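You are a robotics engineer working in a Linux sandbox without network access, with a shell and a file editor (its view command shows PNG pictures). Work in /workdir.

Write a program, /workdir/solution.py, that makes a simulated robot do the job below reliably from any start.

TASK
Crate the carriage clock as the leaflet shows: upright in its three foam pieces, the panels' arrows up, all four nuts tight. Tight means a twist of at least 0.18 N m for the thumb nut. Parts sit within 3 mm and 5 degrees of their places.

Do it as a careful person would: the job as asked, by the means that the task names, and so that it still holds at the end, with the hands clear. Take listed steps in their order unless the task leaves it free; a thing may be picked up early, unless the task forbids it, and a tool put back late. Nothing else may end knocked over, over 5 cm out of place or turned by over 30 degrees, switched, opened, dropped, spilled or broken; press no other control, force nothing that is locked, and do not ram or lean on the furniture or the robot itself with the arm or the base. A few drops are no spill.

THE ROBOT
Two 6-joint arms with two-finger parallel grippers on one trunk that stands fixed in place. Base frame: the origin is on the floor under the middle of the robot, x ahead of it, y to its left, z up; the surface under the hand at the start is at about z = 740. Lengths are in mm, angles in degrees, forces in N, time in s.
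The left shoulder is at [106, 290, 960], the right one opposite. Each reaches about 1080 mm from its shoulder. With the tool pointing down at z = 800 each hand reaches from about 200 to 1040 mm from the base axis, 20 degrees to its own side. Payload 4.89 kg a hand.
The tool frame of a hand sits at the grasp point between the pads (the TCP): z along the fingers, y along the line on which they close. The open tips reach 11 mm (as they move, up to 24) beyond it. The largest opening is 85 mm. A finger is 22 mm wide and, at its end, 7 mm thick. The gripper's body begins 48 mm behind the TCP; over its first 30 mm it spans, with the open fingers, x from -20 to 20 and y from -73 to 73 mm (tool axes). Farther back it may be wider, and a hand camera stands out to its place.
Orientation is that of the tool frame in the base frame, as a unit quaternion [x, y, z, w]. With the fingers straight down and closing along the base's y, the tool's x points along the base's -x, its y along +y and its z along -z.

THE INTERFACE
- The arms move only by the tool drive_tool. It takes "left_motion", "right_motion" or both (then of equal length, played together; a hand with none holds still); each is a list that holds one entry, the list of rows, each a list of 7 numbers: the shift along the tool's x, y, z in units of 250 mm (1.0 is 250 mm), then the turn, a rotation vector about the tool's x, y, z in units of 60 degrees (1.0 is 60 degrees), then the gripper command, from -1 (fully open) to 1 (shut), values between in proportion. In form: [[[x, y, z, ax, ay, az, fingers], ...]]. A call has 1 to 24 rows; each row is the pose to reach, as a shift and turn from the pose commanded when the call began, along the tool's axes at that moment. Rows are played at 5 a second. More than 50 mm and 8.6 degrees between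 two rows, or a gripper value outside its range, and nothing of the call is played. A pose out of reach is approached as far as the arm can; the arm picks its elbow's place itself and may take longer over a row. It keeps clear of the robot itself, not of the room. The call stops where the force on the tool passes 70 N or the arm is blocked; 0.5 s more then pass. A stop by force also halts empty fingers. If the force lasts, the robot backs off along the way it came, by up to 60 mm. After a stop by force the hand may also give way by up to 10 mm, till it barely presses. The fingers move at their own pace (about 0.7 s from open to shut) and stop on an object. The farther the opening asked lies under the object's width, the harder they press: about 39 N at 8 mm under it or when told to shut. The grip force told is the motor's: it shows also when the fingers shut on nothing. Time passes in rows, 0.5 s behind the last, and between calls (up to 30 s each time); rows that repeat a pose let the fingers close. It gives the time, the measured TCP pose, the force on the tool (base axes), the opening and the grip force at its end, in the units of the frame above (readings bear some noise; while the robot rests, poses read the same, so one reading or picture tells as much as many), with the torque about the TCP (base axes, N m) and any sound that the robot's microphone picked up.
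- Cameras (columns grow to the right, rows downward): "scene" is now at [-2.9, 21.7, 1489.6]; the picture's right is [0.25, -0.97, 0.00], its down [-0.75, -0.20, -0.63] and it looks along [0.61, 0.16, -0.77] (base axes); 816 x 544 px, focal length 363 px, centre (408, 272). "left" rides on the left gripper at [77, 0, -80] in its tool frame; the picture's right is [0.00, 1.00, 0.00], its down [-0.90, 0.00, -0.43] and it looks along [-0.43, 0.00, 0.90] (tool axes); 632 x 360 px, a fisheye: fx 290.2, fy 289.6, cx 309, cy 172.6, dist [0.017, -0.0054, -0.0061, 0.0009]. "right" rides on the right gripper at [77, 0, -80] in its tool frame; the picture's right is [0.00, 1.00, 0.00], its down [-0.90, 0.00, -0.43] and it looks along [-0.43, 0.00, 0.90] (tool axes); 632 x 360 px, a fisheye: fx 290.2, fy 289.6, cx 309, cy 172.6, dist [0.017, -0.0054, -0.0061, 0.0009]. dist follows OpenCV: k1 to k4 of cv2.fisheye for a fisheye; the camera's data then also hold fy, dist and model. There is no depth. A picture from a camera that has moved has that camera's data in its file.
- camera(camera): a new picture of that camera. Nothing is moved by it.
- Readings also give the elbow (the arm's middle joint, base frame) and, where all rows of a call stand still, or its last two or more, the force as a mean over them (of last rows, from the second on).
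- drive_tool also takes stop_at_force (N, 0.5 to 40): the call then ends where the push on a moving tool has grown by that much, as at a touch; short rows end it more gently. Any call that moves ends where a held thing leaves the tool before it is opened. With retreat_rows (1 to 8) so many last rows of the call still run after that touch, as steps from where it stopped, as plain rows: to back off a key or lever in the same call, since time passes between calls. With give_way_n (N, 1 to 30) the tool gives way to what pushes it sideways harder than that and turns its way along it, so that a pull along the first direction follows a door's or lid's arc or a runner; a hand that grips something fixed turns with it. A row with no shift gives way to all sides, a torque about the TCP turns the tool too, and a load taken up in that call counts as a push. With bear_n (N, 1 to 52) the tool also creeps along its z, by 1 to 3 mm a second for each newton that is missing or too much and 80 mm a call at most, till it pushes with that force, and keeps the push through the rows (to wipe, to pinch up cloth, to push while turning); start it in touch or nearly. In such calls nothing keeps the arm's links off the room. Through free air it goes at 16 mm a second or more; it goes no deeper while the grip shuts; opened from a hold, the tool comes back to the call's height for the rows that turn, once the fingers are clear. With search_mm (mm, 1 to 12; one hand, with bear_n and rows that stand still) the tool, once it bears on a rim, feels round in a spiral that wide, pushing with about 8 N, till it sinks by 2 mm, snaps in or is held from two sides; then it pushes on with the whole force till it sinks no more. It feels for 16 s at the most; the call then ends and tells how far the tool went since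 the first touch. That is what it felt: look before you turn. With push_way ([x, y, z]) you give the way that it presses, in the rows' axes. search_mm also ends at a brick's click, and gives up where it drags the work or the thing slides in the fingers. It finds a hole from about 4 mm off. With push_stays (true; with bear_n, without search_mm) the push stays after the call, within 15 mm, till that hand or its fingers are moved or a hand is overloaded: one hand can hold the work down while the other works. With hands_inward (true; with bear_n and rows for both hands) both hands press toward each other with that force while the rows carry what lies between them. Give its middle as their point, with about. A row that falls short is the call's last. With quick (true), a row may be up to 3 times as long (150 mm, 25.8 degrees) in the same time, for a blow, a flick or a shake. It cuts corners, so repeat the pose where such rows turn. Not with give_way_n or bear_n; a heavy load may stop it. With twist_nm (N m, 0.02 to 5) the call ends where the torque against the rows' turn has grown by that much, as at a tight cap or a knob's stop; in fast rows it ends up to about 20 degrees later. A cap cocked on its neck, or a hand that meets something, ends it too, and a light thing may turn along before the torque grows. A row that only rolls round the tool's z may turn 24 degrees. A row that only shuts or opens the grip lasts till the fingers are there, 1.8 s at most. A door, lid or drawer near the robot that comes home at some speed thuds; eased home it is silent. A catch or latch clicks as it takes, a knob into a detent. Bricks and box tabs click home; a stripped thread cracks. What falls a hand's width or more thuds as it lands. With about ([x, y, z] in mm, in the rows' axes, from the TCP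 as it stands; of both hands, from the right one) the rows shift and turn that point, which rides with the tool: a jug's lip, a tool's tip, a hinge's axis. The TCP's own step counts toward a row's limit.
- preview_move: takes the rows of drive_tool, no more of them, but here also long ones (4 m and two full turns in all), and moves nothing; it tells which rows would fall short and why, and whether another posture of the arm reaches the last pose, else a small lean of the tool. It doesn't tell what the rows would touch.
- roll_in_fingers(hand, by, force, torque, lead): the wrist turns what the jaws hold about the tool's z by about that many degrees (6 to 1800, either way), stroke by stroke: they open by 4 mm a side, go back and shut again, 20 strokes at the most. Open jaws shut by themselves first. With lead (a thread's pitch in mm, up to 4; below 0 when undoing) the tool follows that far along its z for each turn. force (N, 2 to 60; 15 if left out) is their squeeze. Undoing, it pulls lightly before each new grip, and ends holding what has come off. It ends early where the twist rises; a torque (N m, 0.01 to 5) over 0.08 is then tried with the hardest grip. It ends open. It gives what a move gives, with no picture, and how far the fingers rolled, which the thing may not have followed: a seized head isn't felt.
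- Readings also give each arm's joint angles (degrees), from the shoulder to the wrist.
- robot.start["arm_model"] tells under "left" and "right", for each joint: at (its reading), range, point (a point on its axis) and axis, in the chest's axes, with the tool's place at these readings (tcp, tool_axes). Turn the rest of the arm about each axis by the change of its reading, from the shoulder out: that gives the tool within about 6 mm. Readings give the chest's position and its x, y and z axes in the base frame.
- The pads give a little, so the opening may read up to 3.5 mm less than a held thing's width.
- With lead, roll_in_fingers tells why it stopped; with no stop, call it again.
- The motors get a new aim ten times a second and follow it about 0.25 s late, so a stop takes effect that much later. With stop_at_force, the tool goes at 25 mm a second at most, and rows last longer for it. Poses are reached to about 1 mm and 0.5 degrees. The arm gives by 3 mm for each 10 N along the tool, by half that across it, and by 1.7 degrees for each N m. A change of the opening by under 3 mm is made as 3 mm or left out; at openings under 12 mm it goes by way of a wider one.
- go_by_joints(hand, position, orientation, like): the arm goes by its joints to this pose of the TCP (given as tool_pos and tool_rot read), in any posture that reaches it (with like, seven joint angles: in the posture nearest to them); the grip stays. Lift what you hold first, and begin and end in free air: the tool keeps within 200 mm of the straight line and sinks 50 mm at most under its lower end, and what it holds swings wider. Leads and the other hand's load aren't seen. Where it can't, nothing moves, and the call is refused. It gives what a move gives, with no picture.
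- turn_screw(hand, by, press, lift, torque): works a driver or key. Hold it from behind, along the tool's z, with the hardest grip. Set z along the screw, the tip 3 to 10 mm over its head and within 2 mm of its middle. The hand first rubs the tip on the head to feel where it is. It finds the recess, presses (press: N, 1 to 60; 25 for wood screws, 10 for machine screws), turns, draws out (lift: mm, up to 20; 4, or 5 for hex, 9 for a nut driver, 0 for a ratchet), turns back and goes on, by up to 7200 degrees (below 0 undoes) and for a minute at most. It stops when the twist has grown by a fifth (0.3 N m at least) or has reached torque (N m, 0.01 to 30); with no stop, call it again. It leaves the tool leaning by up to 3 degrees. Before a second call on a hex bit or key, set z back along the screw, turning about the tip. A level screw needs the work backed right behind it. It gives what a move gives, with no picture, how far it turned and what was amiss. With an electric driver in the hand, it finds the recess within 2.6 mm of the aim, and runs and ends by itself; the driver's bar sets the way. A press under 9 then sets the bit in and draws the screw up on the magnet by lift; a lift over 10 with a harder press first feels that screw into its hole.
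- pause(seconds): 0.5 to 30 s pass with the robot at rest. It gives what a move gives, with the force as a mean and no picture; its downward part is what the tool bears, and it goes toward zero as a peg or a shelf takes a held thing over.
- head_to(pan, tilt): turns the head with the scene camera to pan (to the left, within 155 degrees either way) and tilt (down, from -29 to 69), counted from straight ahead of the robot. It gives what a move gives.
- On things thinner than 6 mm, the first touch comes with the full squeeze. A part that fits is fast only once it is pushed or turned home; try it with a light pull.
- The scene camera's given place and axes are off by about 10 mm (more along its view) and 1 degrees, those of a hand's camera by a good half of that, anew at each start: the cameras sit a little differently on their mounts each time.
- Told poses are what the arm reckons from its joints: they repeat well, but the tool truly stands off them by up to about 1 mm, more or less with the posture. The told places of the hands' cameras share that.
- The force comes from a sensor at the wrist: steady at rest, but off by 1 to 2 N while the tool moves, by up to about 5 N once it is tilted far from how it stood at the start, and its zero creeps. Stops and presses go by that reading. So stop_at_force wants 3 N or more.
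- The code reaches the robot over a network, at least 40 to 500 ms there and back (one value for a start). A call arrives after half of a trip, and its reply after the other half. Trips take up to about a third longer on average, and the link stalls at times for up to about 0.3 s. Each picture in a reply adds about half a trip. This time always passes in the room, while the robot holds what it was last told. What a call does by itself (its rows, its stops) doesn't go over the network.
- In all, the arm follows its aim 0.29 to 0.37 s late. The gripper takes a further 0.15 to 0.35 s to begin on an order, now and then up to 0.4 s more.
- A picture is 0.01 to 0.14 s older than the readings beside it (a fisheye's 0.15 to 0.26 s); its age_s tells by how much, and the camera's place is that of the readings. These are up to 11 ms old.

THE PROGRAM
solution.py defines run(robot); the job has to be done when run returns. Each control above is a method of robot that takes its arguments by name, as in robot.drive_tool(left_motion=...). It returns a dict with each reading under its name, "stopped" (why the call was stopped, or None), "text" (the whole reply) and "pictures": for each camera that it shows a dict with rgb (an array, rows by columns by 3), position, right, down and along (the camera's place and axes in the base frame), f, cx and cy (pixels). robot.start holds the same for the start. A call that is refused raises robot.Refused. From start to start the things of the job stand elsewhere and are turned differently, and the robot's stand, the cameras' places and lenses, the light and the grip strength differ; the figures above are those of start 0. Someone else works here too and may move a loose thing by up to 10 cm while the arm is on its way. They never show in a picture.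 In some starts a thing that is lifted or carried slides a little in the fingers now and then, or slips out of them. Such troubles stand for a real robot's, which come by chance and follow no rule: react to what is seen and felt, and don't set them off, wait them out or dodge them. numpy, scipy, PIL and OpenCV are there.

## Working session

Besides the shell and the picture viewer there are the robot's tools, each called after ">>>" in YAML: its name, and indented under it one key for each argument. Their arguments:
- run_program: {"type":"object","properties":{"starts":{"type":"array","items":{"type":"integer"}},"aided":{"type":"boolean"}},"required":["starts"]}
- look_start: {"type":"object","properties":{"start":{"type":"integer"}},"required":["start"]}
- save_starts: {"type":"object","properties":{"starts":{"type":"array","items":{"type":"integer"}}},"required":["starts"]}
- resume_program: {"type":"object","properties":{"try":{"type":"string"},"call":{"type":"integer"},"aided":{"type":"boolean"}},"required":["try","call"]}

Start 0 reads:
t: 0.0
left_tool_pos: [534.6, 445.7, 1076.6]
left_tool_rot: [0.0, 1.0, 0.0, 0.0]
left_force: [0.0, 0.0, 0.0]
left_ft_torque: [0.0, 0.0, 0.0]
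left_grip_width: 85.1
left_finger_force: 0.0
left_joint angles: [-19.5, -4.1, 0.0, 103.7, 99.6, 90.0, -19.5]
left_elbow: [32.9, 402.9, 1384.1]
right_tool_pos: [550.5, -104.1, 1021.9]
right_tool_rot: [0.0, 1.0, 0.0, 0.0]
right_force: [0.0, 0.0, 0.0]
right_ft_torque: [0.0, 0.0, 0.0]
right_grip_width: 85.1
right_finger_force: 0.0
right_joint angles: [19.5, 12.5, 0.0, 94.0, 106.5, 90.0, 19.5]
right_elbow: [144.1, -383.1, 1374.9]
chest position: [0.0, 0.1, 960.1]
chest axes: [[1.0, 0.0, 0.0], [0.0, 1.0, 0.0], [0.0, 0.0, 1.0]]
head pan, tilt: [14.6, 50.7]
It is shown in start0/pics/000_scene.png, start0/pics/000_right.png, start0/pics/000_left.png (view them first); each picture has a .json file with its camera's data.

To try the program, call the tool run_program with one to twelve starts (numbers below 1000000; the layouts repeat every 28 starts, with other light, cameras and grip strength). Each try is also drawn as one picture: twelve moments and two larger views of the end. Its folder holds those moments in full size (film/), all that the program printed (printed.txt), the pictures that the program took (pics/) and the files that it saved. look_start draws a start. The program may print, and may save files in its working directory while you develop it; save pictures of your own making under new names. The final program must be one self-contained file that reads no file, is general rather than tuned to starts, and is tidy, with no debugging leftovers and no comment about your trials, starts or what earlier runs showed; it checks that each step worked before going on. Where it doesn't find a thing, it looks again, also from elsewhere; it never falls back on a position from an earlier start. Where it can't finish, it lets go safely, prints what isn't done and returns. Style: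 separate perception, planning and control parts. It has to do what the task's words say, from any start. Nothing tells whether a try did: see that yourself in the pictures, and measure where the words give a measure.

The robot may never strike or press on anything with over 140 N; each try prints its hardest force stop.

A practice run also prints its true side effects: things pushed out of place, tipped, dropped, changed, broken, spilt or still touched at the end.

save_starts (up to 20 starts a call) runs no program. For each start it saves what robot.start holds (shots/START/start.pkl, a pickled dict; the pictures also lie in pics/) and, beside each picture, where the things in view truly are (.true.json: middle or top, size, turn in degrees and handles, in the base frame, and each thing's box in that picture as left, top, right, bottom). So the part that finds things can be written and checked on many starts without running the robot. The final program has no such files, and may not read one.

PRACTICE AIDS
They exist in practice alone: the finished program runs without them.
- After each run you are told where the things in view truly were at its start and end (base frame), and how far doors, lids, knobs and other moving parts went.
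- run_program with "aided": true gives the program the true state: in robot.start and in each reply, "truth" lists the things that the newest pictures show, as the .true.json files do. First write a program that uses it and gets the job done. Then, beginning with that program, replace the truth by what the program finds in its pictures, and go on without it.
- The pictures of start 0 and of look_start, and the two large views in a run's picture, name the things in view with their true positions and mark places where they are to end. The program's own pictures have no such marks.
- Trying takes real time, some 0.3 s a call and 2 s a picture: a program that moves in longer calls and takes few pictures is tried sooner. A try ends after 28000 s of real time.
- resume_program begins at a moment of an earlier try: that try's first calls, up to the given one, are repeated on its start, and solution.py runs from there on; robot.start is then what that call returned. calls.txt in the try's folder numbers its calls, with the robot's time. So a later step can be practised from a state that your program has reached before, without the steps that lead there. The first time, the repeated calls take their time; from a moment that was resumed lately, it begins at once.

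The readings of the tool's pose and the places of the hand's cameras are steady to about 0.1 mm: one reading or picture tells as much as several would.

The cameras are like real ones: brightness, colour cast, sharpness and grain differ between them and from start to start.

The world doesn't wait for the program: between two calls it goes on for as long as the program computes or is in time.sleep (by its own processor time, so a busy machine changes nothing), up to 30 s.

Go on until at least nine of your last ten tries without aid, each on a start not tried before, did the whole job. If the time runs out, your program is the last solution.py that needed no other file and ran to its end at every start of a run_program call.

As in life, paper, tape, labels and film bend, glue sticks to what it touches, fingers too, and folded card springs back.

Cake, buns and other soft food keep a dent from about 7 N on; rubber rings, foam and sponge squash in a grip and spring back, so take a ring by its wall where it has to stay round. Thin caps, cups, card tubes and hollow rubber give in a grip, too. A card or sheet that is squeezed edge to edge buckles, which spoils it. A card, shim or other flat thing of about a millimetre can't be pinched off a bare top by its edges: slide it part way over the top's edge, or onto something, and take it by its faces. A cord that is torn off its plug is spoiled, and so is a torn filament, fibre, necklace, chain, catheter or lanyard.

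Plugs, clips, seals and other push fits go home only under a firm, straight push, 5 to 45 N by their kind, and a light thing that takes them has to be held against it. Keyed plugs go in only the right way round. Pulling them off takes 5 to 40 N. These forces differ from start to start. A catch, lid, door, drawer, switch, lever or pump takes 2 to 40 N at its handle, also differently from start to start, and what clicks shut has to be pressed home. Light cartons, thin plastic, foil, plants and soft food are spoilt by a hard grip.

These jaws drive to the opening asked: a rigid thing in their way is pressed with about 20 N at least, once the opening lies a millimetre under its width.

```bash
cd /workdir; ls -laR . | head -50; cat start0/pics/*.json; nproc; free -g; python3 -V; python3 -c "import cv2,scipy,numpy;print(cv2.__version__,scipy.__version__,numpy.__version__)"; pip list 2>/dev/null
```

```text
.:
total 16
drwxr-xr-x  4 agent agent 4096 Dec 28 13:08 .
drwxr-xr-x 22 root  root  4096 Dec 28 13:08 ..
drwxr-xr-x  2 agent agent 4096 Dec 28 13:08 pics
drwxr-xr-x  3 agent agent 4096 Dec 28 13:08 start0

./pics:
total 8
drwxr-xr-x 2 agent agent 4096 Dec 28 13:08 .
drwxr-xr-x 4 agent agent 4096 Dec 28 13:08 ..

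./start0:
total 12
drwxr-xr-x 3 agent agent 4096 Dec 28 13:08 .
drwxr-xr-x 4 agent agent 4096 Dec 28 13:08 ..
drwxr-xr-x 2 agent agent 4096 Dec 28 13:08 pics

./start0/pics:
total 1476
drwxr-xr-x 2 agent agent   4096 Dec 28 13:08 .
drwxr-xr-x 3 agent agent   4096 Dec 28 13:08 ..
-rw-r--r-- 1 agent agent    269 Jan  1  1970 000_left.json
-rw-r--r-- 1 agent agent 372493 Jan  1  1970 000_left.png
-rw-r--r-- 1 agent agent    268 Jan  1  1970 000_right.json
-rw-r--r-- 1 agent agent 354536 Jan  1  1970 000_right.png
-rw-r--r-- 1 agent agent    193 Jan  1  1970 000_scene.json
-rw-r--r-- 1 agent agent 760614 Jan  1  1970 000_scene.png
{"position": [459.4, 444.6, 1156.6], "right": [-0.0006, 1.0, 0.0003], "down": [0.9019, 0.0004, 0.4319], "along": [0.4319, 0.0006, -0.9019], "f": 290.2, "cx": 309.0, "cy": 172.6, "fy": 289.6, "dist": [0.017, -0.0054, -0.0061, 0.0009], "model": "fisheye", "age_s": 0.213}{"position": [474.0, -104.6, 1100.2], "right": [-0.0012, 1.0, 0.0009], "down": [0.902, 0.0007, 0.4317], "along": [0.4317, 0.0013, -0.902], "f": 290.2, "cx": 309.0, "cy": 172.6, "fy": 289.6, "dist": [0.017, -0.0054, -0.0061, 0.0009], "model": "fisheye", "age_s": 0.199}{"position": [-2.9, 21.7, 1489.6], "right": [0.2523, -0.9676, 0.0], "down": [-0.7487, -0.1952, -0.6335], "along": [0.613, 0.1598, -0.7738], "f": 362.9, "cx": 408.0, "cy": 272.0, "age_s": 0.077}2
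               total        used        free      shared  buff/cache   available
Mem:               3           0           3           0           0           3
Swap:              0           0           0
Python 3.13.15
4.12.0 1.16.1 2.3.5
```

View /workdir/start0/pics/000_scene.png

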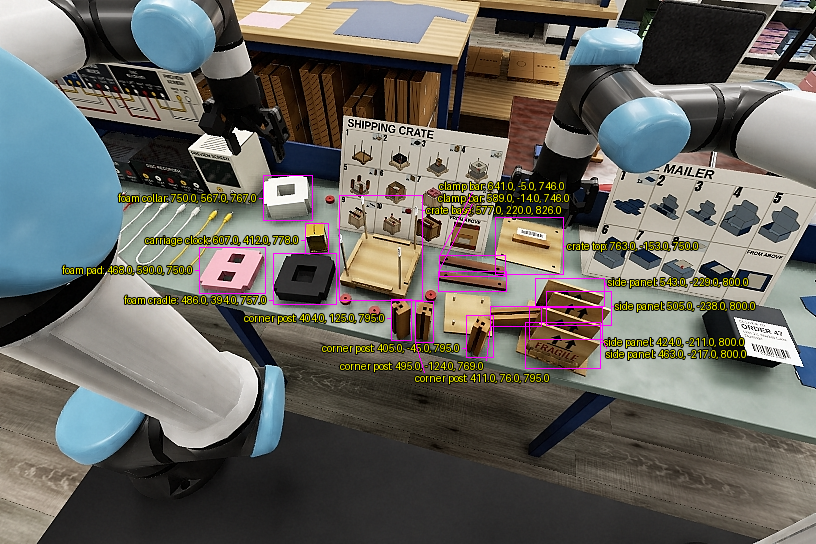

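View /workdir/start0/pics/000_right.png

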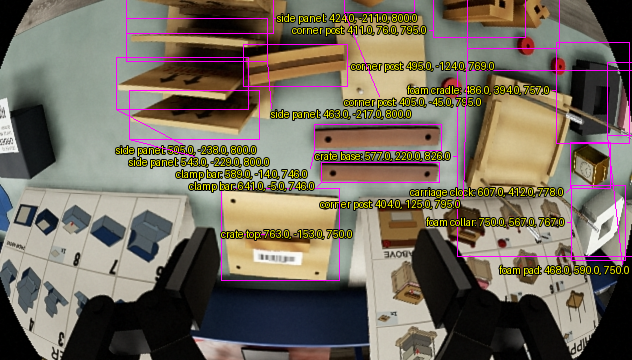

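View /workdir/start0/pics/000_left.png

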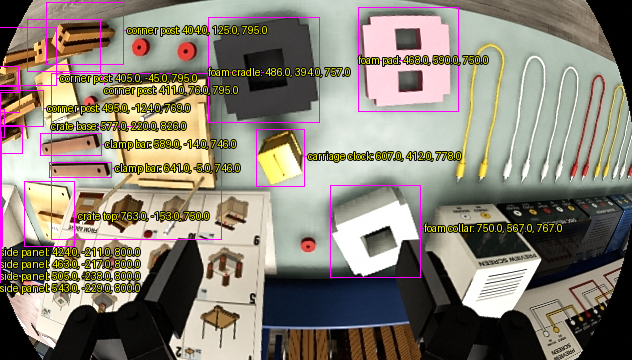

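>>> save_starts:
  starts: [0,1,2,3,4,5,6,7,8,9,10,11,12,13]

```text
shots/0: start.pkl, pics/000_scene.true.json, pics/000_right.true.json, pics/000_left.true.json
shots/1: start.pkl, pics/000_scene.true.json, pics/000_right.true.json, pics/000_left.true.json
shots/2: start.pkl, pics/000_scene.true.json, pics/000_right.true.json, pics/000_left.true.json
shots/3: start.pkl, pics/000_scene.true.json, pics/000_right.true.json, pics/000_left.true.json
shots/4: start.pkl, pics/000_scene.true.json, pics/000_right.true.json, pics/000_left.true.json
shots/5: start.pkl, pics/000_scene.true.json, pics/000_right.true.json, pics/000_left.true.json
shots/6: start.pkl, pics/000_scene.true.json, pics/000_right.true.json, pics/000_left.true.json
shots/7: start.pkl, pics/000_scene.true.json, pics/000_right.true.json, pics/000_left.true.json
shots/8: start.pkl, pics/000_scene.true.json, pics/000_right.true.json, pics/000_left.true.json
shots/9: start.pkl, pics/000_scene.true.json, pics/000_right.true.json, pics/000_left.true.json
shots/10: start.pkl, pics/000_scene.true.json, pics/000_right.true.json, pics/000_left.true.json
shots/11: start.pkl, pics/000_scene.true.json, pics/000_right.true.json, pics/000_left.true.json
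shots/12: start.pkl, pics/000_scene.true.json, pics/000_right.true.json, pics/000_left.true.json
shots/13: start.pkl, pics/000_scene.true.json, pics/000_right.true.json, pics/000_left.true.json
```

```bash
cd /workdir; ls -R shots | head -40; cat shots/0/pics/*scene.true.json 2>/dev/null || find . -name "*.true.json" | head
```

```text
shots:
0
1
10
11
12
13
2
3
4
5
6
7
8
9

shots/0:
pics
start.pkl

shots/0/pics:
000_left.json
000_left.png
000_left.true.json
000_right.json
000_right.png
000_right.true.json
000_scene.json
000_scene.png
000_scene.true.json

shots/1:
pics
start.pkl

shots/1/pics:
000_left.json
000_left.png
000_left.true.json
000_right.json
{"time_s": 0.0, "things": [{"name": "crate base", "centre": [577.0, 220.0, 826.0], "size": [170.0, 170.0, 172.0], "yaw": -92.0, "tilt": 0, "foot_top_z": [740.0, 912.0], "box": [339, 195, 422, 300]}, {"name": "foam cradle", "centre": [486.0, 394.0, 757.0], "size": [126.0, 126.0, 34.0], "yaw": -82.0, "tilt": 0, "foot_top_z": [740.0, 774.0], "box": [273, 253, 336, 304]}, {"name": "foam collar", "centre": [750.0, 567.0, 767.0], "size": [126.0, 126.0, 54.0], "yaw": 26.0, "tilt": 0, "foot_top_z": [740.0, 794.0], "box": [263, 175, 312, 220]}, {"name": "foam pad", "centre": [468.0, 590.0, 750.0], "size": [126.0, 126.0, 20.0], "yaw": -173.0, "tilt": 0, "foot_top_z": [740.0, 760.0], "box": [199, 247, 265, 293]}, {"name": "carriage clock", "centre": [607.0, 412.0, 778.0], "size": [48.0, 48.0, 75.0], "yaw": 23.0, "tilt": 0, "foot_top_z": [740.0, 815.0], "box": [305, 223, 328, 253]}, {"name": "corner post", "centre": [495.0, -124.0, 769.0], "size": [30.0, 30.0, 110.0], "yaw": 8.0, "tilt": 75, "foot_top_z": [740.0, 797.0], "box": [490, 306, 541, 326]}, {"name": "side panel", "centre": [424.0, -211.0, 800.0], "size": [116.0, 6.0, 109.0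], "yaw": -98.0, "tilt": 0, "foot_top_z": [746.0, 855.0], "box": [525, 322, 600, 368]}, {"name": "corner post", "centre": [405.0, -45.0, 795.0], "size": [30.0, 30.0, 110.0], "yaw": 71.0, "tilt": 0, "foot_top_z": [740.0, 850.0], "box": [466, 315, 493, 357]}, {"name": "side panel", "centre": [463.0, -217.0, 800.0], "size": [116.0, 6.0, 109.0], "yaw": -98.0, "tilt": 0, "foot_top_z": [746.0, 855.0], "box": [529, 307, 602, 339]}, {"name": "corner post", "centre": [411.0, 76.0, 795.0], "size": [30.0, 30.0, 110.0], "yaw": -179.0, "tilt": 0, "foot_top_z": [740.0, 850.0], "box": [415, 301, 433, 342]}, {"name": "side panel", "centre": [505.0, -238.0, 800.0], "size": [116.0, 6.0, 109.0], "yaw": -98.0, "tilt": 5, "foot_top_z": [746.0, 855.0], "box": [546, 291, 611, 325]}, {"name": "corner post", "centre": [404.0, 125.0, 795.0], "size": [30.0, 30.0, 110.0], "yaw": 47.0, "tilt": 0, "foot_top_z": [740.0, 850.0], "box": [391, 299, 411, 340]}, {"name": "side panel", "centre": [543.0, -229.0, 800.0], "size": [116.0, 6.0, 109.0], "yaw": -98.0, "tilt": 0, "foot_top_z": [746.0, 855.0], "box": [535, 278, 604, 306]}, {"name": "crate top", "centre": [763.0, -153.0, 750.0], "size": [170.0, 170.0, 20.0], "yaw": 86.0, "tilt": 0, "foot_top_z": [740.0, 760.0], "box": [495, 217, 563, 274]}, {"name": "clamp bar", "centre": [589.0, -14.0, 746.0], "size": [170.0, 24.0, 12.0], "yaw": -87.0, "tilt": 0, "foot_top_z": [740.0, 752.0], "box": [438, 271, 506, 291]}, {"name": "clamp bar", "centre": [641.0, -5.0, 746.0], "size": [170.0, 24.0, 12.0], "yaw": -90.0, "tilt": 0, "foot_top_z": [740.0, 752.0], "box": [439, 255, 505, 276]}]}
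```

>>> save_starts:
  starts: [14,15,16,17,18,19,20,21,22,23,24,25,26,27]

```text
shots/14: start.pkl, pics/000_scene.true.json, pics/000_right.true.json, pics/000_left.true.json
shots/15: start.pkl, pics/000_scene.true.json, pics/000_right.true.json, pics/000_left.true.json
shots/16: start.pkl, pics/000_scene.true.json, pics/000_right.true.json, pics/000_left.true.json
shots/17: start.pkl, pics/000_scene.true.json, pics/000_right.true.json, pics/000_left.true.json
shots/18: start.pkl, pics/000_scene.true.json, pics/000_right.true.json, pics/000_left.true.json
shots/19: start.pkl, pics/000_scene.true.json, pics/000_right.true.json, pics/000_left.true.json
shots/20: start.pkl, pics/000_scene.true.json, pics/000_right.true.json, pics/000_left.true.json
shots/21: start.pkl, pics/000_scene.true.json, pics/000_right.true.json, pics/000_left.true.json
shots/22: start.pkl, pics/000_scene.true.json, pics/000_right.true.json, pics/000_left.true.json
shots/23: start.pkl, pics/000_scene.true.json, pics/000_right.true.json, pics/000_left.true.json
shots/24: start.pkl, pics/000_scene.true.json, pics/000_right.true.json, pics/000_left.true.json
shots/25: start.pkl, pics/000_scene.true.json, pics/000_right.true.json, pics/000_left.true.json
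shots/26: start.pkl, pics/000_scene.true.json, pics/000_right.true.json, pics/000_left.true.json
shots/27: start.pkl, pics/000_scene.true.json, pics/000_right.true.json, pics/000_left.true.json
```

```bash
cd /workdir; python3 -c "
import pickle
s=pickle.load(open('shots/0/start.pkl','rb'))
for k,v in s.items():
    if k=='pictures':
        for c,p in v.items(): print(c,{a:(b.shape if a=='rgb' else b) for a,b in p.items()})
    else: print(k,':',v)
"
python3 -c "
import cv2
im=cv2.imread('shots/0/pics/000_scene.png')
c=im[100:390,180:630]
cv2.imwrite('/tmp/a.png',cv2.resize(c,None,fx=3.5,fy=3.5,interpolation=cv2.INTER_CUBIC))
"
```

```text
stopped : None
text : t: 0.0
left_tool_pos: [534.6, 445.7, 1076.6]
left_tool_rot: [0.0, 1.0, 0.0, 0.0]
left_force: [0.0, 0.0, 0.0]
left_ft_torque: [0.0, 0.0, 0.0]
left_grip_width: 85.1
left_finger_force: 0.0
left_joint angles: [-19.5, -4.1, 0.0, 103.7, 99.6, 90.0, -19.5]
left_elbow: [32.9, 402.9, 1384.1]
right_tool_pos: [550.5, -104.1, 1021.9]
right_tool_rot: [0.0, 1.0, 0.0, 0.0]
right_force: [0.0, 0.0, 0.0]
right_ft_torque: [0.0, 0.0, 0.0]
right_grip_width: 85.1
right_finger_force: 0.0
right_joint angles: [19.5, 12.5, 0.0, 94.0, 106.5, 90.0, 19.5]
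right_elbow: [144.1, -383.1, 1374.9]
chest position: [0.0, 0.1, 960.1]
chest axes: [[1.0, 0.0, 0.0], [0.0, 1.0, 0.0], [0.0, 0.0, 1.0]]
head pan, tilt: [14.6, 50.7]
t : 0.0
left_tool_pos : [534.6, 445.7, 1076.6]
left_tool_rot : [0.0, 1.0, 0.0, 0.0]
left_force : [0.0, 0.0, 0.0]
left_ft_torque : [0.0, 0.0, 0.0]
left_grip_width : 85.1
left_finger_force : 0.0
left_joint angles : [-19.5, -4.1, 0.0, 103.7, 99.6, 90.0, -19.5]
left_elbow : [32.9, 402.9, 1384.1]
right_tool_pos : [550.5, -104.1, 1021.9]
right_tool_rot : [0.0, 1.0, 0.0, 0.0]
right_force : [0.0, 0.0, 0.0]
right_ft_torque : [0.0, 0.0, 0.0]
right_grip_width : 85.1
right_finger_force : 0.0
right_joint angles : [19.5, 12.5, 0.0, 94.0, 106.5, 90.0, 19.5]
right_elbow : [144.1, -383.1, 1374.9]
chest position : [0.0, 0.1, 960.1]
chest axes : [[1.0, 0.0, 0.0], [0.0, 1.0, 0.0], [0.0, 0.0, 1.0]]
head pan, tilt : [14.6, 50.7]
scene {'position': array([  -2.9,   21.7, 1489.6]), 'right': array([ 0.2523, -0.9676,  0.    ]), 'down': array([-0.7487, -0.1952, -0.6335]), 'along': array([ 0.613 ,  0.1598, -0.7738]), 'f': 362.9, 'cx': 408.0, 'cy': 272.0, 'age_s': 0.077, 'rgb': (544, 816, 3)}
right {'position': array([ 474. , -104.6, 1100.2]), 'right': array([-1.2e-03,  1.0e+00,  9.0e-04]), 'down': array([9.020e-01, 7.000e-04, 4.317e-01]), 'along': array([ 0.4317,  0.0013, -0.902 ]), 'f': 290.2, 'cx': 309.0, 'cy': 172.6, 'fy': 289.6, 'dist': array([ 0.017 , -0.0054, -0.0061,  0.0009]), 'model': 'fisheye', 'age_s': 0.199, 'rgb': (360, 632, 3)}
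left {'position': array([ 459.4,  444.6, 1156.6]), 'right': array([-6.e-04,  1.e+00,  3.e-04]), 'down': array([9.019e-01, 4.000e-04, 4.319e-01]), 'along': array([ 4.319e-01,  6.000e-04, -9.019e-01]), 'f': 290.2, 'cx': 309.0, 'cy': 172.6, 'fy': 289.6, 'dist': array([ 0.017 , -0.0054, -0.0061,  0.0009]), 'model': 'fisheye', 'age_s': 0.213, 'rgb': (360, 632, 3)}
arm_model : {'left': {'at': [-19.48, -4.14, 0.0, 103.74, 99.63, 89.99, -19.47], 'range': [[-170.0, 170.0], [-95.0, 112.0], [0.0, 0.0], [2.0, 164.0], [-66.0, 273.0], [-170.0, 170.0], [-175.0, 175.0]], 'point': [[60.0, 420.0, 0.0], [106.0, 289.9, 0.0], [106.0, 289.9, 0.0], [33.4, 403.2, 423.9], [397.8, 532.1, 358.5], [440.1, 412.4, 358.5], [534.5, 445.7, 258.6]], 'axis': [[0.0, 0.0, -1.0], [-0.3335, 0.9427, 0.0], [0.0, 0.0, 0.0], [-0.3335, 0.9427, 0.0], [0.3335, -0.9427, 0.0], [0.9427, 0.3335, 0.0006], [-0.0006, 0.0, 1.0]], 'slides': [False, False, False, False, False, False, False], 'tcp': [534.6, 445.7, 116.5], 'tool_axes': [[-1.0, -0.0002, -0.0006], [-0.0002, 1.0, 0.0], [0.0006, 0.0, -1.0]]}, 'right': {'at': [19.49, 12.49, 0.0, 93.97, 106.46, 89.99, 19.46], 'range': [[-170.0, 170.0], [-95.0, 112.0], [0.0, 0.0], [2.0, 164.0], [-66.0, 273.0], [-170.0, 170.0], [-175.0, 175.0]], 'point': [[60.0, -420.0, 0.0], [14.0, -289.9, 0.0], [14.0, -289.9, 0.0], [144.3, -382.7, 414.9], [498.7, -257.3, 303.9], [456.3, -137.6, 303.9], [550.6, -104.2, 203.9]], 'axis': [[0.0, 0.0, 1.0], [-0.3337, 0.9427, 0.0], [0.0, 0.0, 0.0], [-0.3337, 0.9427, 0.0], [0.3337, -0.9427, 0.0], [-0.9427, -0.3337, 0.0], [-0.0001, 0.0001, -1.0]], 'slides': [False, False, False, False, False, False, False], 'tcp': [550.6, -104.2, 61.8], 'tool_axes': [[-1.0, -0.0005, 0.0001], [-0.0005, 1.0, 0.0001], [-0.0001, 0.0001, -1.0]]}}
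```

View /tmp/a.png

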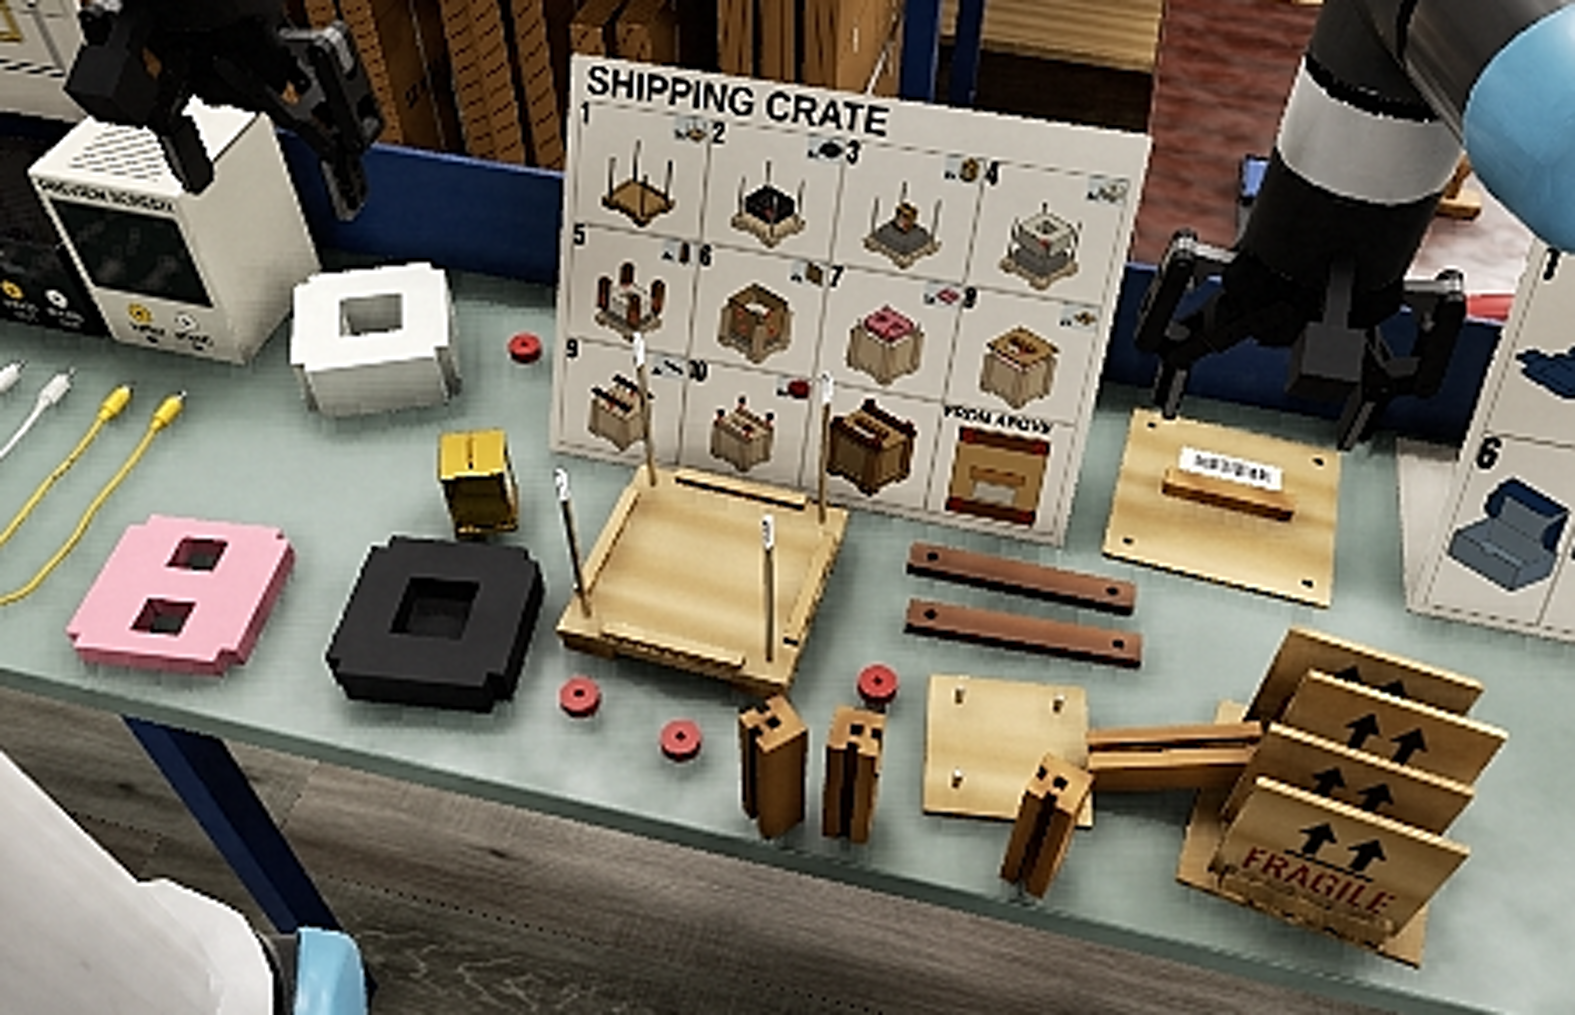

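```bash
cd /workdir; cat > /tmp/sum.py <<'E'
import json,pickle
for s in range(28):
    T={}
    for c in ['scene','left','right']:
        for t in json.load(open(f'shots/{s}/pics/000_{c}.true.json'))['things']:
            T[(t['name'],tuple(t['centre']))]=t
    st=pickle.load(open(f'shots/{s}/start.pkl','rb'))
    print('==',s,st['left_tool_pos'],st['right_tool_pos'],st['head pan, tilt'],st['chest position'])
    for k in sorted(T):
        t=T[k]
        print('  ',t['name'],[int(x) for x in t['centre']],[int(x) for x in t['size']],int(t['yaw']),t['tilt'],[int(x) for x in t['foot_top_z']],{a:b for a,b in t.items() if a not in('name','centre','size','yaw','tilt','foot_top_z','box')} or '')
E
python3 /tmp/sum.py | head -150
```

```text
== 0 [534.6, 445.7, 1076.6] [550.5, -104.1, 1021.9] [14.6, 50.7] [0.0, 0.1, 960.1]
   carriage clock [607, 412, 778] [48, 48, 75] 23 0 [740, 815] 
   clamp bar [589, -14, 746] [170, 24, 12] -87 0 [740, 752] 
   clamp bar [641, -5, 746] [170, 24, 12] -90 0 [740, 752] 
   corner post [404, 125, 795] [30, 30, 110] 47 0 [740, 850] 
   corner post [405, -45, 795] [30, 30, 110] 71 0 [740, 850] 
   corner post [411, 76, 795] [30, 30, 110] -179 0 [740, 850] 
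   corner post [495, -124, 769] [30, 30, 110] 8 75 [740, 797] 
   crate base [577, 220, 826] [170, 170, 172] -92 0 [740, 912] 
   crate top [763, -153, 750] [170, 170, 20] 86 0 [740, 760] 
   foam collar [750, 567, 767] [126, 126, 54] 26 0 [740, 794] 
   foam cradle [486, 394, 757] [126, 126, 34] -82 0 [740, 774] 
   foam pad [468, 590, 750] [126, 126, 20] -173 0 [740, 760] 
   side panel [424, -211, 800] [116, 6, 109] -98 0 [746, 855] 
   side panel [463, -217, 800] [116, 6, 109] -98 0 [746, 855] 
   side panel [505, -238, 800] [116, 6, 109] -98 5 [746, 855] 
   side panel [543, -229, 800] [116, 6, 109] -98 0 [746, 855] 
== 1 [694.0, 256.9, 1022.0] [622.3, -205.6, 1087.1] [5.2, 51.2] [-0.1, 0.0, 959.9]
   carriage clock [621, 296, 778] [48, 48, 75] -7 0 [740, 815] 
   clamp bar [580, -90, 746] [170, 24, 12] -90 0 [740, 752] 
   clamp bar [638, -90, 746] [170, 24, 12] -90 0 [740, 752] 
   corner post [438, -110, 803] [30, 30, 110] -83 0 [748, 858] 
   corner post [447, -177, 803] [30, 30, 110] 7 0 [748, 858] 
   corner post [510, -30, 776] [30, 30, 110] 1 72 [740, 811] 
   corner post [526, -147, 803] [30, 30, 110] -9 0 [748, 858] 
   crate base [575, 95, 826] [170, 170, 172] -90 0 [740, 912] 
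   crate top [696, -283, 750] [170, 170, 20] -86 0 [740, 760] 
   foam collar [722, 471, 767] [126, 126, 54] -30 0 [740, 794] 
   foam cradle [467, 321, 757] [126, 126, 34] -6 0 [740, 774] 
   foam pad [481, 488, 750] [126, 126, 20] -106 0 [740, 760] 
   side panel [425, -299, 800] [116, 6, 109] -89 0 [746, 855] 
   side panel [465, -298, 800] [116, 6, 109] -89 0 [746, 855] 
   side panel [505, -297, 800] [116, 6, 109] -89 0 [746, 855] 
   side panel [545, -296, 800] [116, 6, 109] -89 0 [746, 855] 
== 2 [640.7, 267.2, 1065.3] [648.6, -290.8, 1096.5] [6.5, 51.3] [-0.1, -0.0, 960.1]
   carriage clock [744, 303, 778] [48, 48, 75] -23 0 [740, 815] 
   clamp bar [580, -140, 746] [170, 24, 12] -90 0 [740, 752] 
   clamp bar [638, -140, 746] [170, 24, 12] -90 0 [740, 752] 
   corner post [399, -145, 795] [30, 30, 110] 176 0 [740, 850] 
   corner post [441, -194, 803] [30, 30, 110] 0 0 [748, 858] 
   corner post [529, -73, 795] [30, 30, 110] -176 0 [740, 850] 
   corner post [602, -194, 767] [30, 30, 110] -89 90 [752, 782] 
   crate base [575, 45, 826] [170, 170, 172] -90 0 [740, 912] 
   crate top [706, -324, 750] [170, 170, 20] -89 0 [740, 760] 
   foam collar [678, 453, 767] [126, 126, 54] -111 0 [740, 794] 
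   foam cradle [483, 258, 757] [126, 126, 34] -92 0 [740, 774] 
   foam pad [489, 438, 750] [126, 126, 20] -100 0 [740, 760] 
   side panel [433, -336, 800] [116, 6, 109] -95 0 [746, 855] 
   side panel [473, -340, 800] [116, 6, 109] -95 0 [746, 855] 
   side panel [513, -343, 800] [116, 6, 109] -95 0 [746, 855] 
   side panel [553, -346, 800] [116, 6, 109] -95 0 [746, 855] 
== 3 [564.5, 279.1, 1037.4] [533.3, -170.8, 1053.9] [12.8, 49.5] [-0.1, 0.0, 960.0]
   carriage clock [702, 397, 778] [48, 48, 75] 95 0 [740, 815] 
   clamp bar [672, -67, 746] [170, 24, 12] -88 0 [740, 752] 
   clamp bar [750, -42, 746] [170, 24, 12] -93 0 [740, 752] 
   corner post [494, -165, 755] [30, 30, 110] 166 90 [740, 770] 
   corner post [523, 84, 755] [30, 30, 110] -167 90 [740, 770] 
   corner post [594, -80, 803] [30, 30, 110] 22 0 [748, 858] 
   corner post [597, -5, 803] [30, 30, 110] -169 0 [748, 858] 
   crate base [675, 145, 826] [170, 170, 172] -90 0 [740, 912] 
   crate top [863, -238, 750] [170, 170, 20] 1 0 [740, 760] 
   foam collar [752, 526, 767] [126, 126, 54] 3 0 [740, 794] 
   foam cradle [579, 382, 757] [126, 126, 34] -5 0 [740, 774] 
   foam pad [590, 572, 750] [126, 126, 20] -90 0 [740, 760] 
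   side panel [554, -246, 800] [116, 6, 109] -108 5 [746, 855] 
   side panel [588, -258, 800] [116, 6, 109] -108 0 [746, 855] 
   side panel [626, -270, 800] [116, 6, 109] -108 0 [746, 855] 
   side panel [664, -283, 800] [116, 6, 109] -108 0 [746, 855] 
== 4 [610.4, 351.3, 1053.7] [545.6, -128.2, 996.7] [15.2, 53.4] [0.2, 0.0, 960.0]
   carriage clock [633, 395, 778] [48, 48, 75] 22 0 [740, 815] 
   clamp bar [588, -13, 746] [170, 24, 12] -83 0 [740, 752] 
   clamp bar [643, 15, 746] [170, 24, 12] -92 0 [740, 752] 
   corner post [398, -162, 755] [30, 30, 110] -7 90 [740, 770] 
   corner post [450, 75, 795] [30, 30, 110] 174 0 [740, 850] 
   corner post [508, 76, 795] [30, 30, 110] -27 0 [740, 850] 
   corner post [536, -138, 788] [30, 30, 110] 159 56 [740, 835] 
   crate base [572, 204, 826] [170, 170, 172] -89 0 [740, 912] 
   crate top [773, -120, 750] [170, 170, 20] -89 0 [740, 760] 
   foam collar [696, 547, 767] [126, 126, 54] 18 0 [740, 794] 
   foam cradle [478, 389, 757] [126, 126, 34] -93 0 [740, 774] 
   foam pad [528, 582, 750] [126, 126, 20] 175 0 [740, 760] 
   side panel [444, -221, 800] [116, 6, 109] -96 0 [746, 855] 
   side panel [484, -225, 800] [116, 6, 109] -96 0 [746, 855] 
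   side panel [523, -229, 800] [116, 6, 109] -96 0 [746, 855] 
   side panel [567, -237, 800] [116, 6, 109] -96 5 [746, 855] 
== 5 [622.4, 467.6, 999.8] [641.1, -86.6, 997.0] [13.8, 50.3] [0.1, -0.0, 959.9]
   carriage clock [634, 370, 778] [48, 48, 75] 168 0 [740, 815] 
   clamp bar [591, -14, 746] [170, 24, 12] -87 0 [740, 752] 
   clamp bar [638, 10, 746] [170, 24, 12] -90 0 [740, 752] 
   corner post [441, 13, 803] [30, 30, 110] -96 0 [748, 858] 
   corner post [475, 72, 795] [30, 30, 110] -39 0 [740, 850] 
   corner post [518, -19, 803] [30, 30, 110] -88 0 [748, 858] 
   corner post [634, -189, 795] [30, 30, 110] 123 0 [740, 850] 
   crate base [575, 195, 826] [170, 170, 172] -90 0 [740, 912] 
   crate top [773, -147, 750] [170, 170, 20] -102 0 [740, 760] 
   foam collar [730, 551, 767] [126, 126, 54] -88 0 [740, 794] 
   foam cradle [509, 374, 757] [126, 126, 34] 107 0 [740, 774] 
   foam pad [538, 553, 750] [126, 126, 20] 7 0 [740, 760] 
   side panel [433, -194, 800] [116, 6, 109] -92 0 [746, 855] 
   side panel [473, -195, 800] [116, 6, 109] -92 0 [746, 855] 
   side panel [513, -197, 800] [116, 6, 109] -92 0 [746, 855] 
   side panel [553, -198, 800] [116, 6, 109] -92 0 [746, 855] 
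== 6 [607.0, 315.7, 1070.0] [555.5, -255.7, 1076.1] [0.8, 45.6] [0.1, -0.0, 960.1]
   carriage clock [760, 479, 778] [48, 48, 75] 18 0 [740, 815] 
   clamp bar [730, -140, 746] [170, 24, 12] -90 0 [740, 752] 
   clamp bar [788, -140, 746] [170, 24, 12] -90 0 [740, 752] 
   corner post [580, 57, 795] [30, 30, 110] -166 0 [740, 850] 
   corner post [588, 127, 795] [30, 30, 110] -11 0 [740, 850] 
   corner post [652, -189, 803] [30, 30, 110] 98 0 [748, 858] 
   corner post [692, -69, 777] [30, 30, 110] -90 67 [740, 814] 
   crate base [725, 45, 826] [170, 170, 172] -90 0 [740, 912] 
   crate top [855, -332, 750] [170, 170, 20] -94 0 [740, 760] 
   foam collar [913, 362, 767] [126, 126, 54] 85 0 [740, 794] 
   foam cradle [722, 225, 757] [126, 126, 34] -91 0 [740, 774] 
   foam pad [631, 384, 750] [126, 126, 20] -90 0 [740, 760] 
   side panel [591, -392, 800] [116, 6, 109] -78 0 [746, 855] 
   side panel [630, -383, 800] [116, 6, 109] -78 0 [746, 855] 
   side panel [669, -375, 800] [116, 6, 109] -78 0 [746, 855] 
   side panel [708, -367, 800] [116, 6, 109] -78 0 [746, 855] 
== 7 [548.7, 112.8, 1015.8] [625.3, -412.8, 1058.1] [-2.9, 47.3] [0.1, -0.1, 960.0]
   carriage clock [785, 259, 778] [48, 48, 75] -86 0 [740, 815] 
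   clamp bar [680, -190, 746] [170, 24, 12] -90 0 [740, 752] 
   clamp bar [734, -188, 746] [170, 24, 12] -82 0 [740, 752] 
   corner post [532, -225, 803] [30, 30, 110] 88 0 [748, 858] 
   corner post [539, -80, 755] [30, 30, 110] 150 90 [740, 770] 
   corner post [596, -190, 803] [30, 30, 110] 131 0 [748, 858] 
   corner post [635, -119, 795] [30, 30, 110] -81 0 [740, 850] 
   crate base [678, 4, 826] [170, 170, 172] -92 0 [740, 912] 
   crate top [812, -381, 750] [170, 170, 20] -84 0 [740, 760] 
   foam collar [795, 408, 767] [126, 126, 54] -9 0 [740, 794] 
   foam cradle [614, 199, 757] [126, 126, 34] -97 0 [740, 774] 
   foam pad [598, 403, 750] [126, 126, 20] 90 0 [740, 760] 
   side panel [513, -368, 800] [116, 6, 109] -90 0 [746, 855] 
   side panel [553, -368, 800] [116, 6, 109] -90 0 [746, 855] 
   side panel [593, -368, 800] [116, 6, 109] -90 0 [746, 855] 
   side panel [633, -367, 800] [116, 6, 109] -90 0 [746, 855] 
== 8 [537.1, 159.2, 1065.2] [623.3, -398.5, 1050.4] [0.4, 51.0] [0.1, 0.0, 960.2]
   carriage clock [691, 430, 778] [48, 48, 75] 81 0 [740, 815] 
   clamp bar [592, -185, 746] [170, 24, 12] -86 0 [740, 752] 
   clamp bar [639, -241, 746] [170, 24, 12] -90 0 [740, 752] 
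   corner post [399, -275, 795] [30, 30, 110] -177 0 [740, 850] 
   corner post [466, -262, 803] [30, 30, 110] -94 0 [748, 858] 
   corner post [586, -324, 755] [30, 30, 110] 46 90 [740, 770] 
   corner post [619, -142, 764] [30, 30, 110] 112 99 [740, 788] 
   crate base [567, 6, 826] [170, 170, 172] -87 0 [740, 912] 
   crate top [773, -361, 750] [170, 170, 20] -104 0 [740, 760] 
   foam collar [673, 319, 767] [126, 126, 54] -176 0 [740, 794] 
   foam cradle [498, 221, 757] [126, 126, 34] 122 0 [740, 774] 
   foam pad [500, 410, 750] [126, 126, 20] 79 0 [740, 760] 
   side panel [438, -387, 800] [116, 6, 109] -109 0 [746, 855] Traceback (most recent call last):
  File "/tmp/sum.py", line 8, in <module>
    print('==',s,st['left_tool_pos'],st['right_tool_pos'],st['head pan, tilt'],st['chest position'])
                                                          ~~^^^^^^^^^^^^^^^^^^
KeyError: 'head pan, tilt'
```

```bash
cd /workdir; python3 -c "
import cv2,numpy as np
for k in range(0,28,4):
    ims=[]
    for s in range(k,k+4):
        im=cv2.imread(f'shots/{s}/pics/000_scene.png'); cv2.putText(im,str(s),(10,530),0,1,(0,255,255),2); ims.append(im)
    cv2.imwrite(f'/tmp/m{k}.png',np.vstack([np.hstack(ims[:2]),np.hstack(ims[2:])]))
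"
```

```text
(no output)
```

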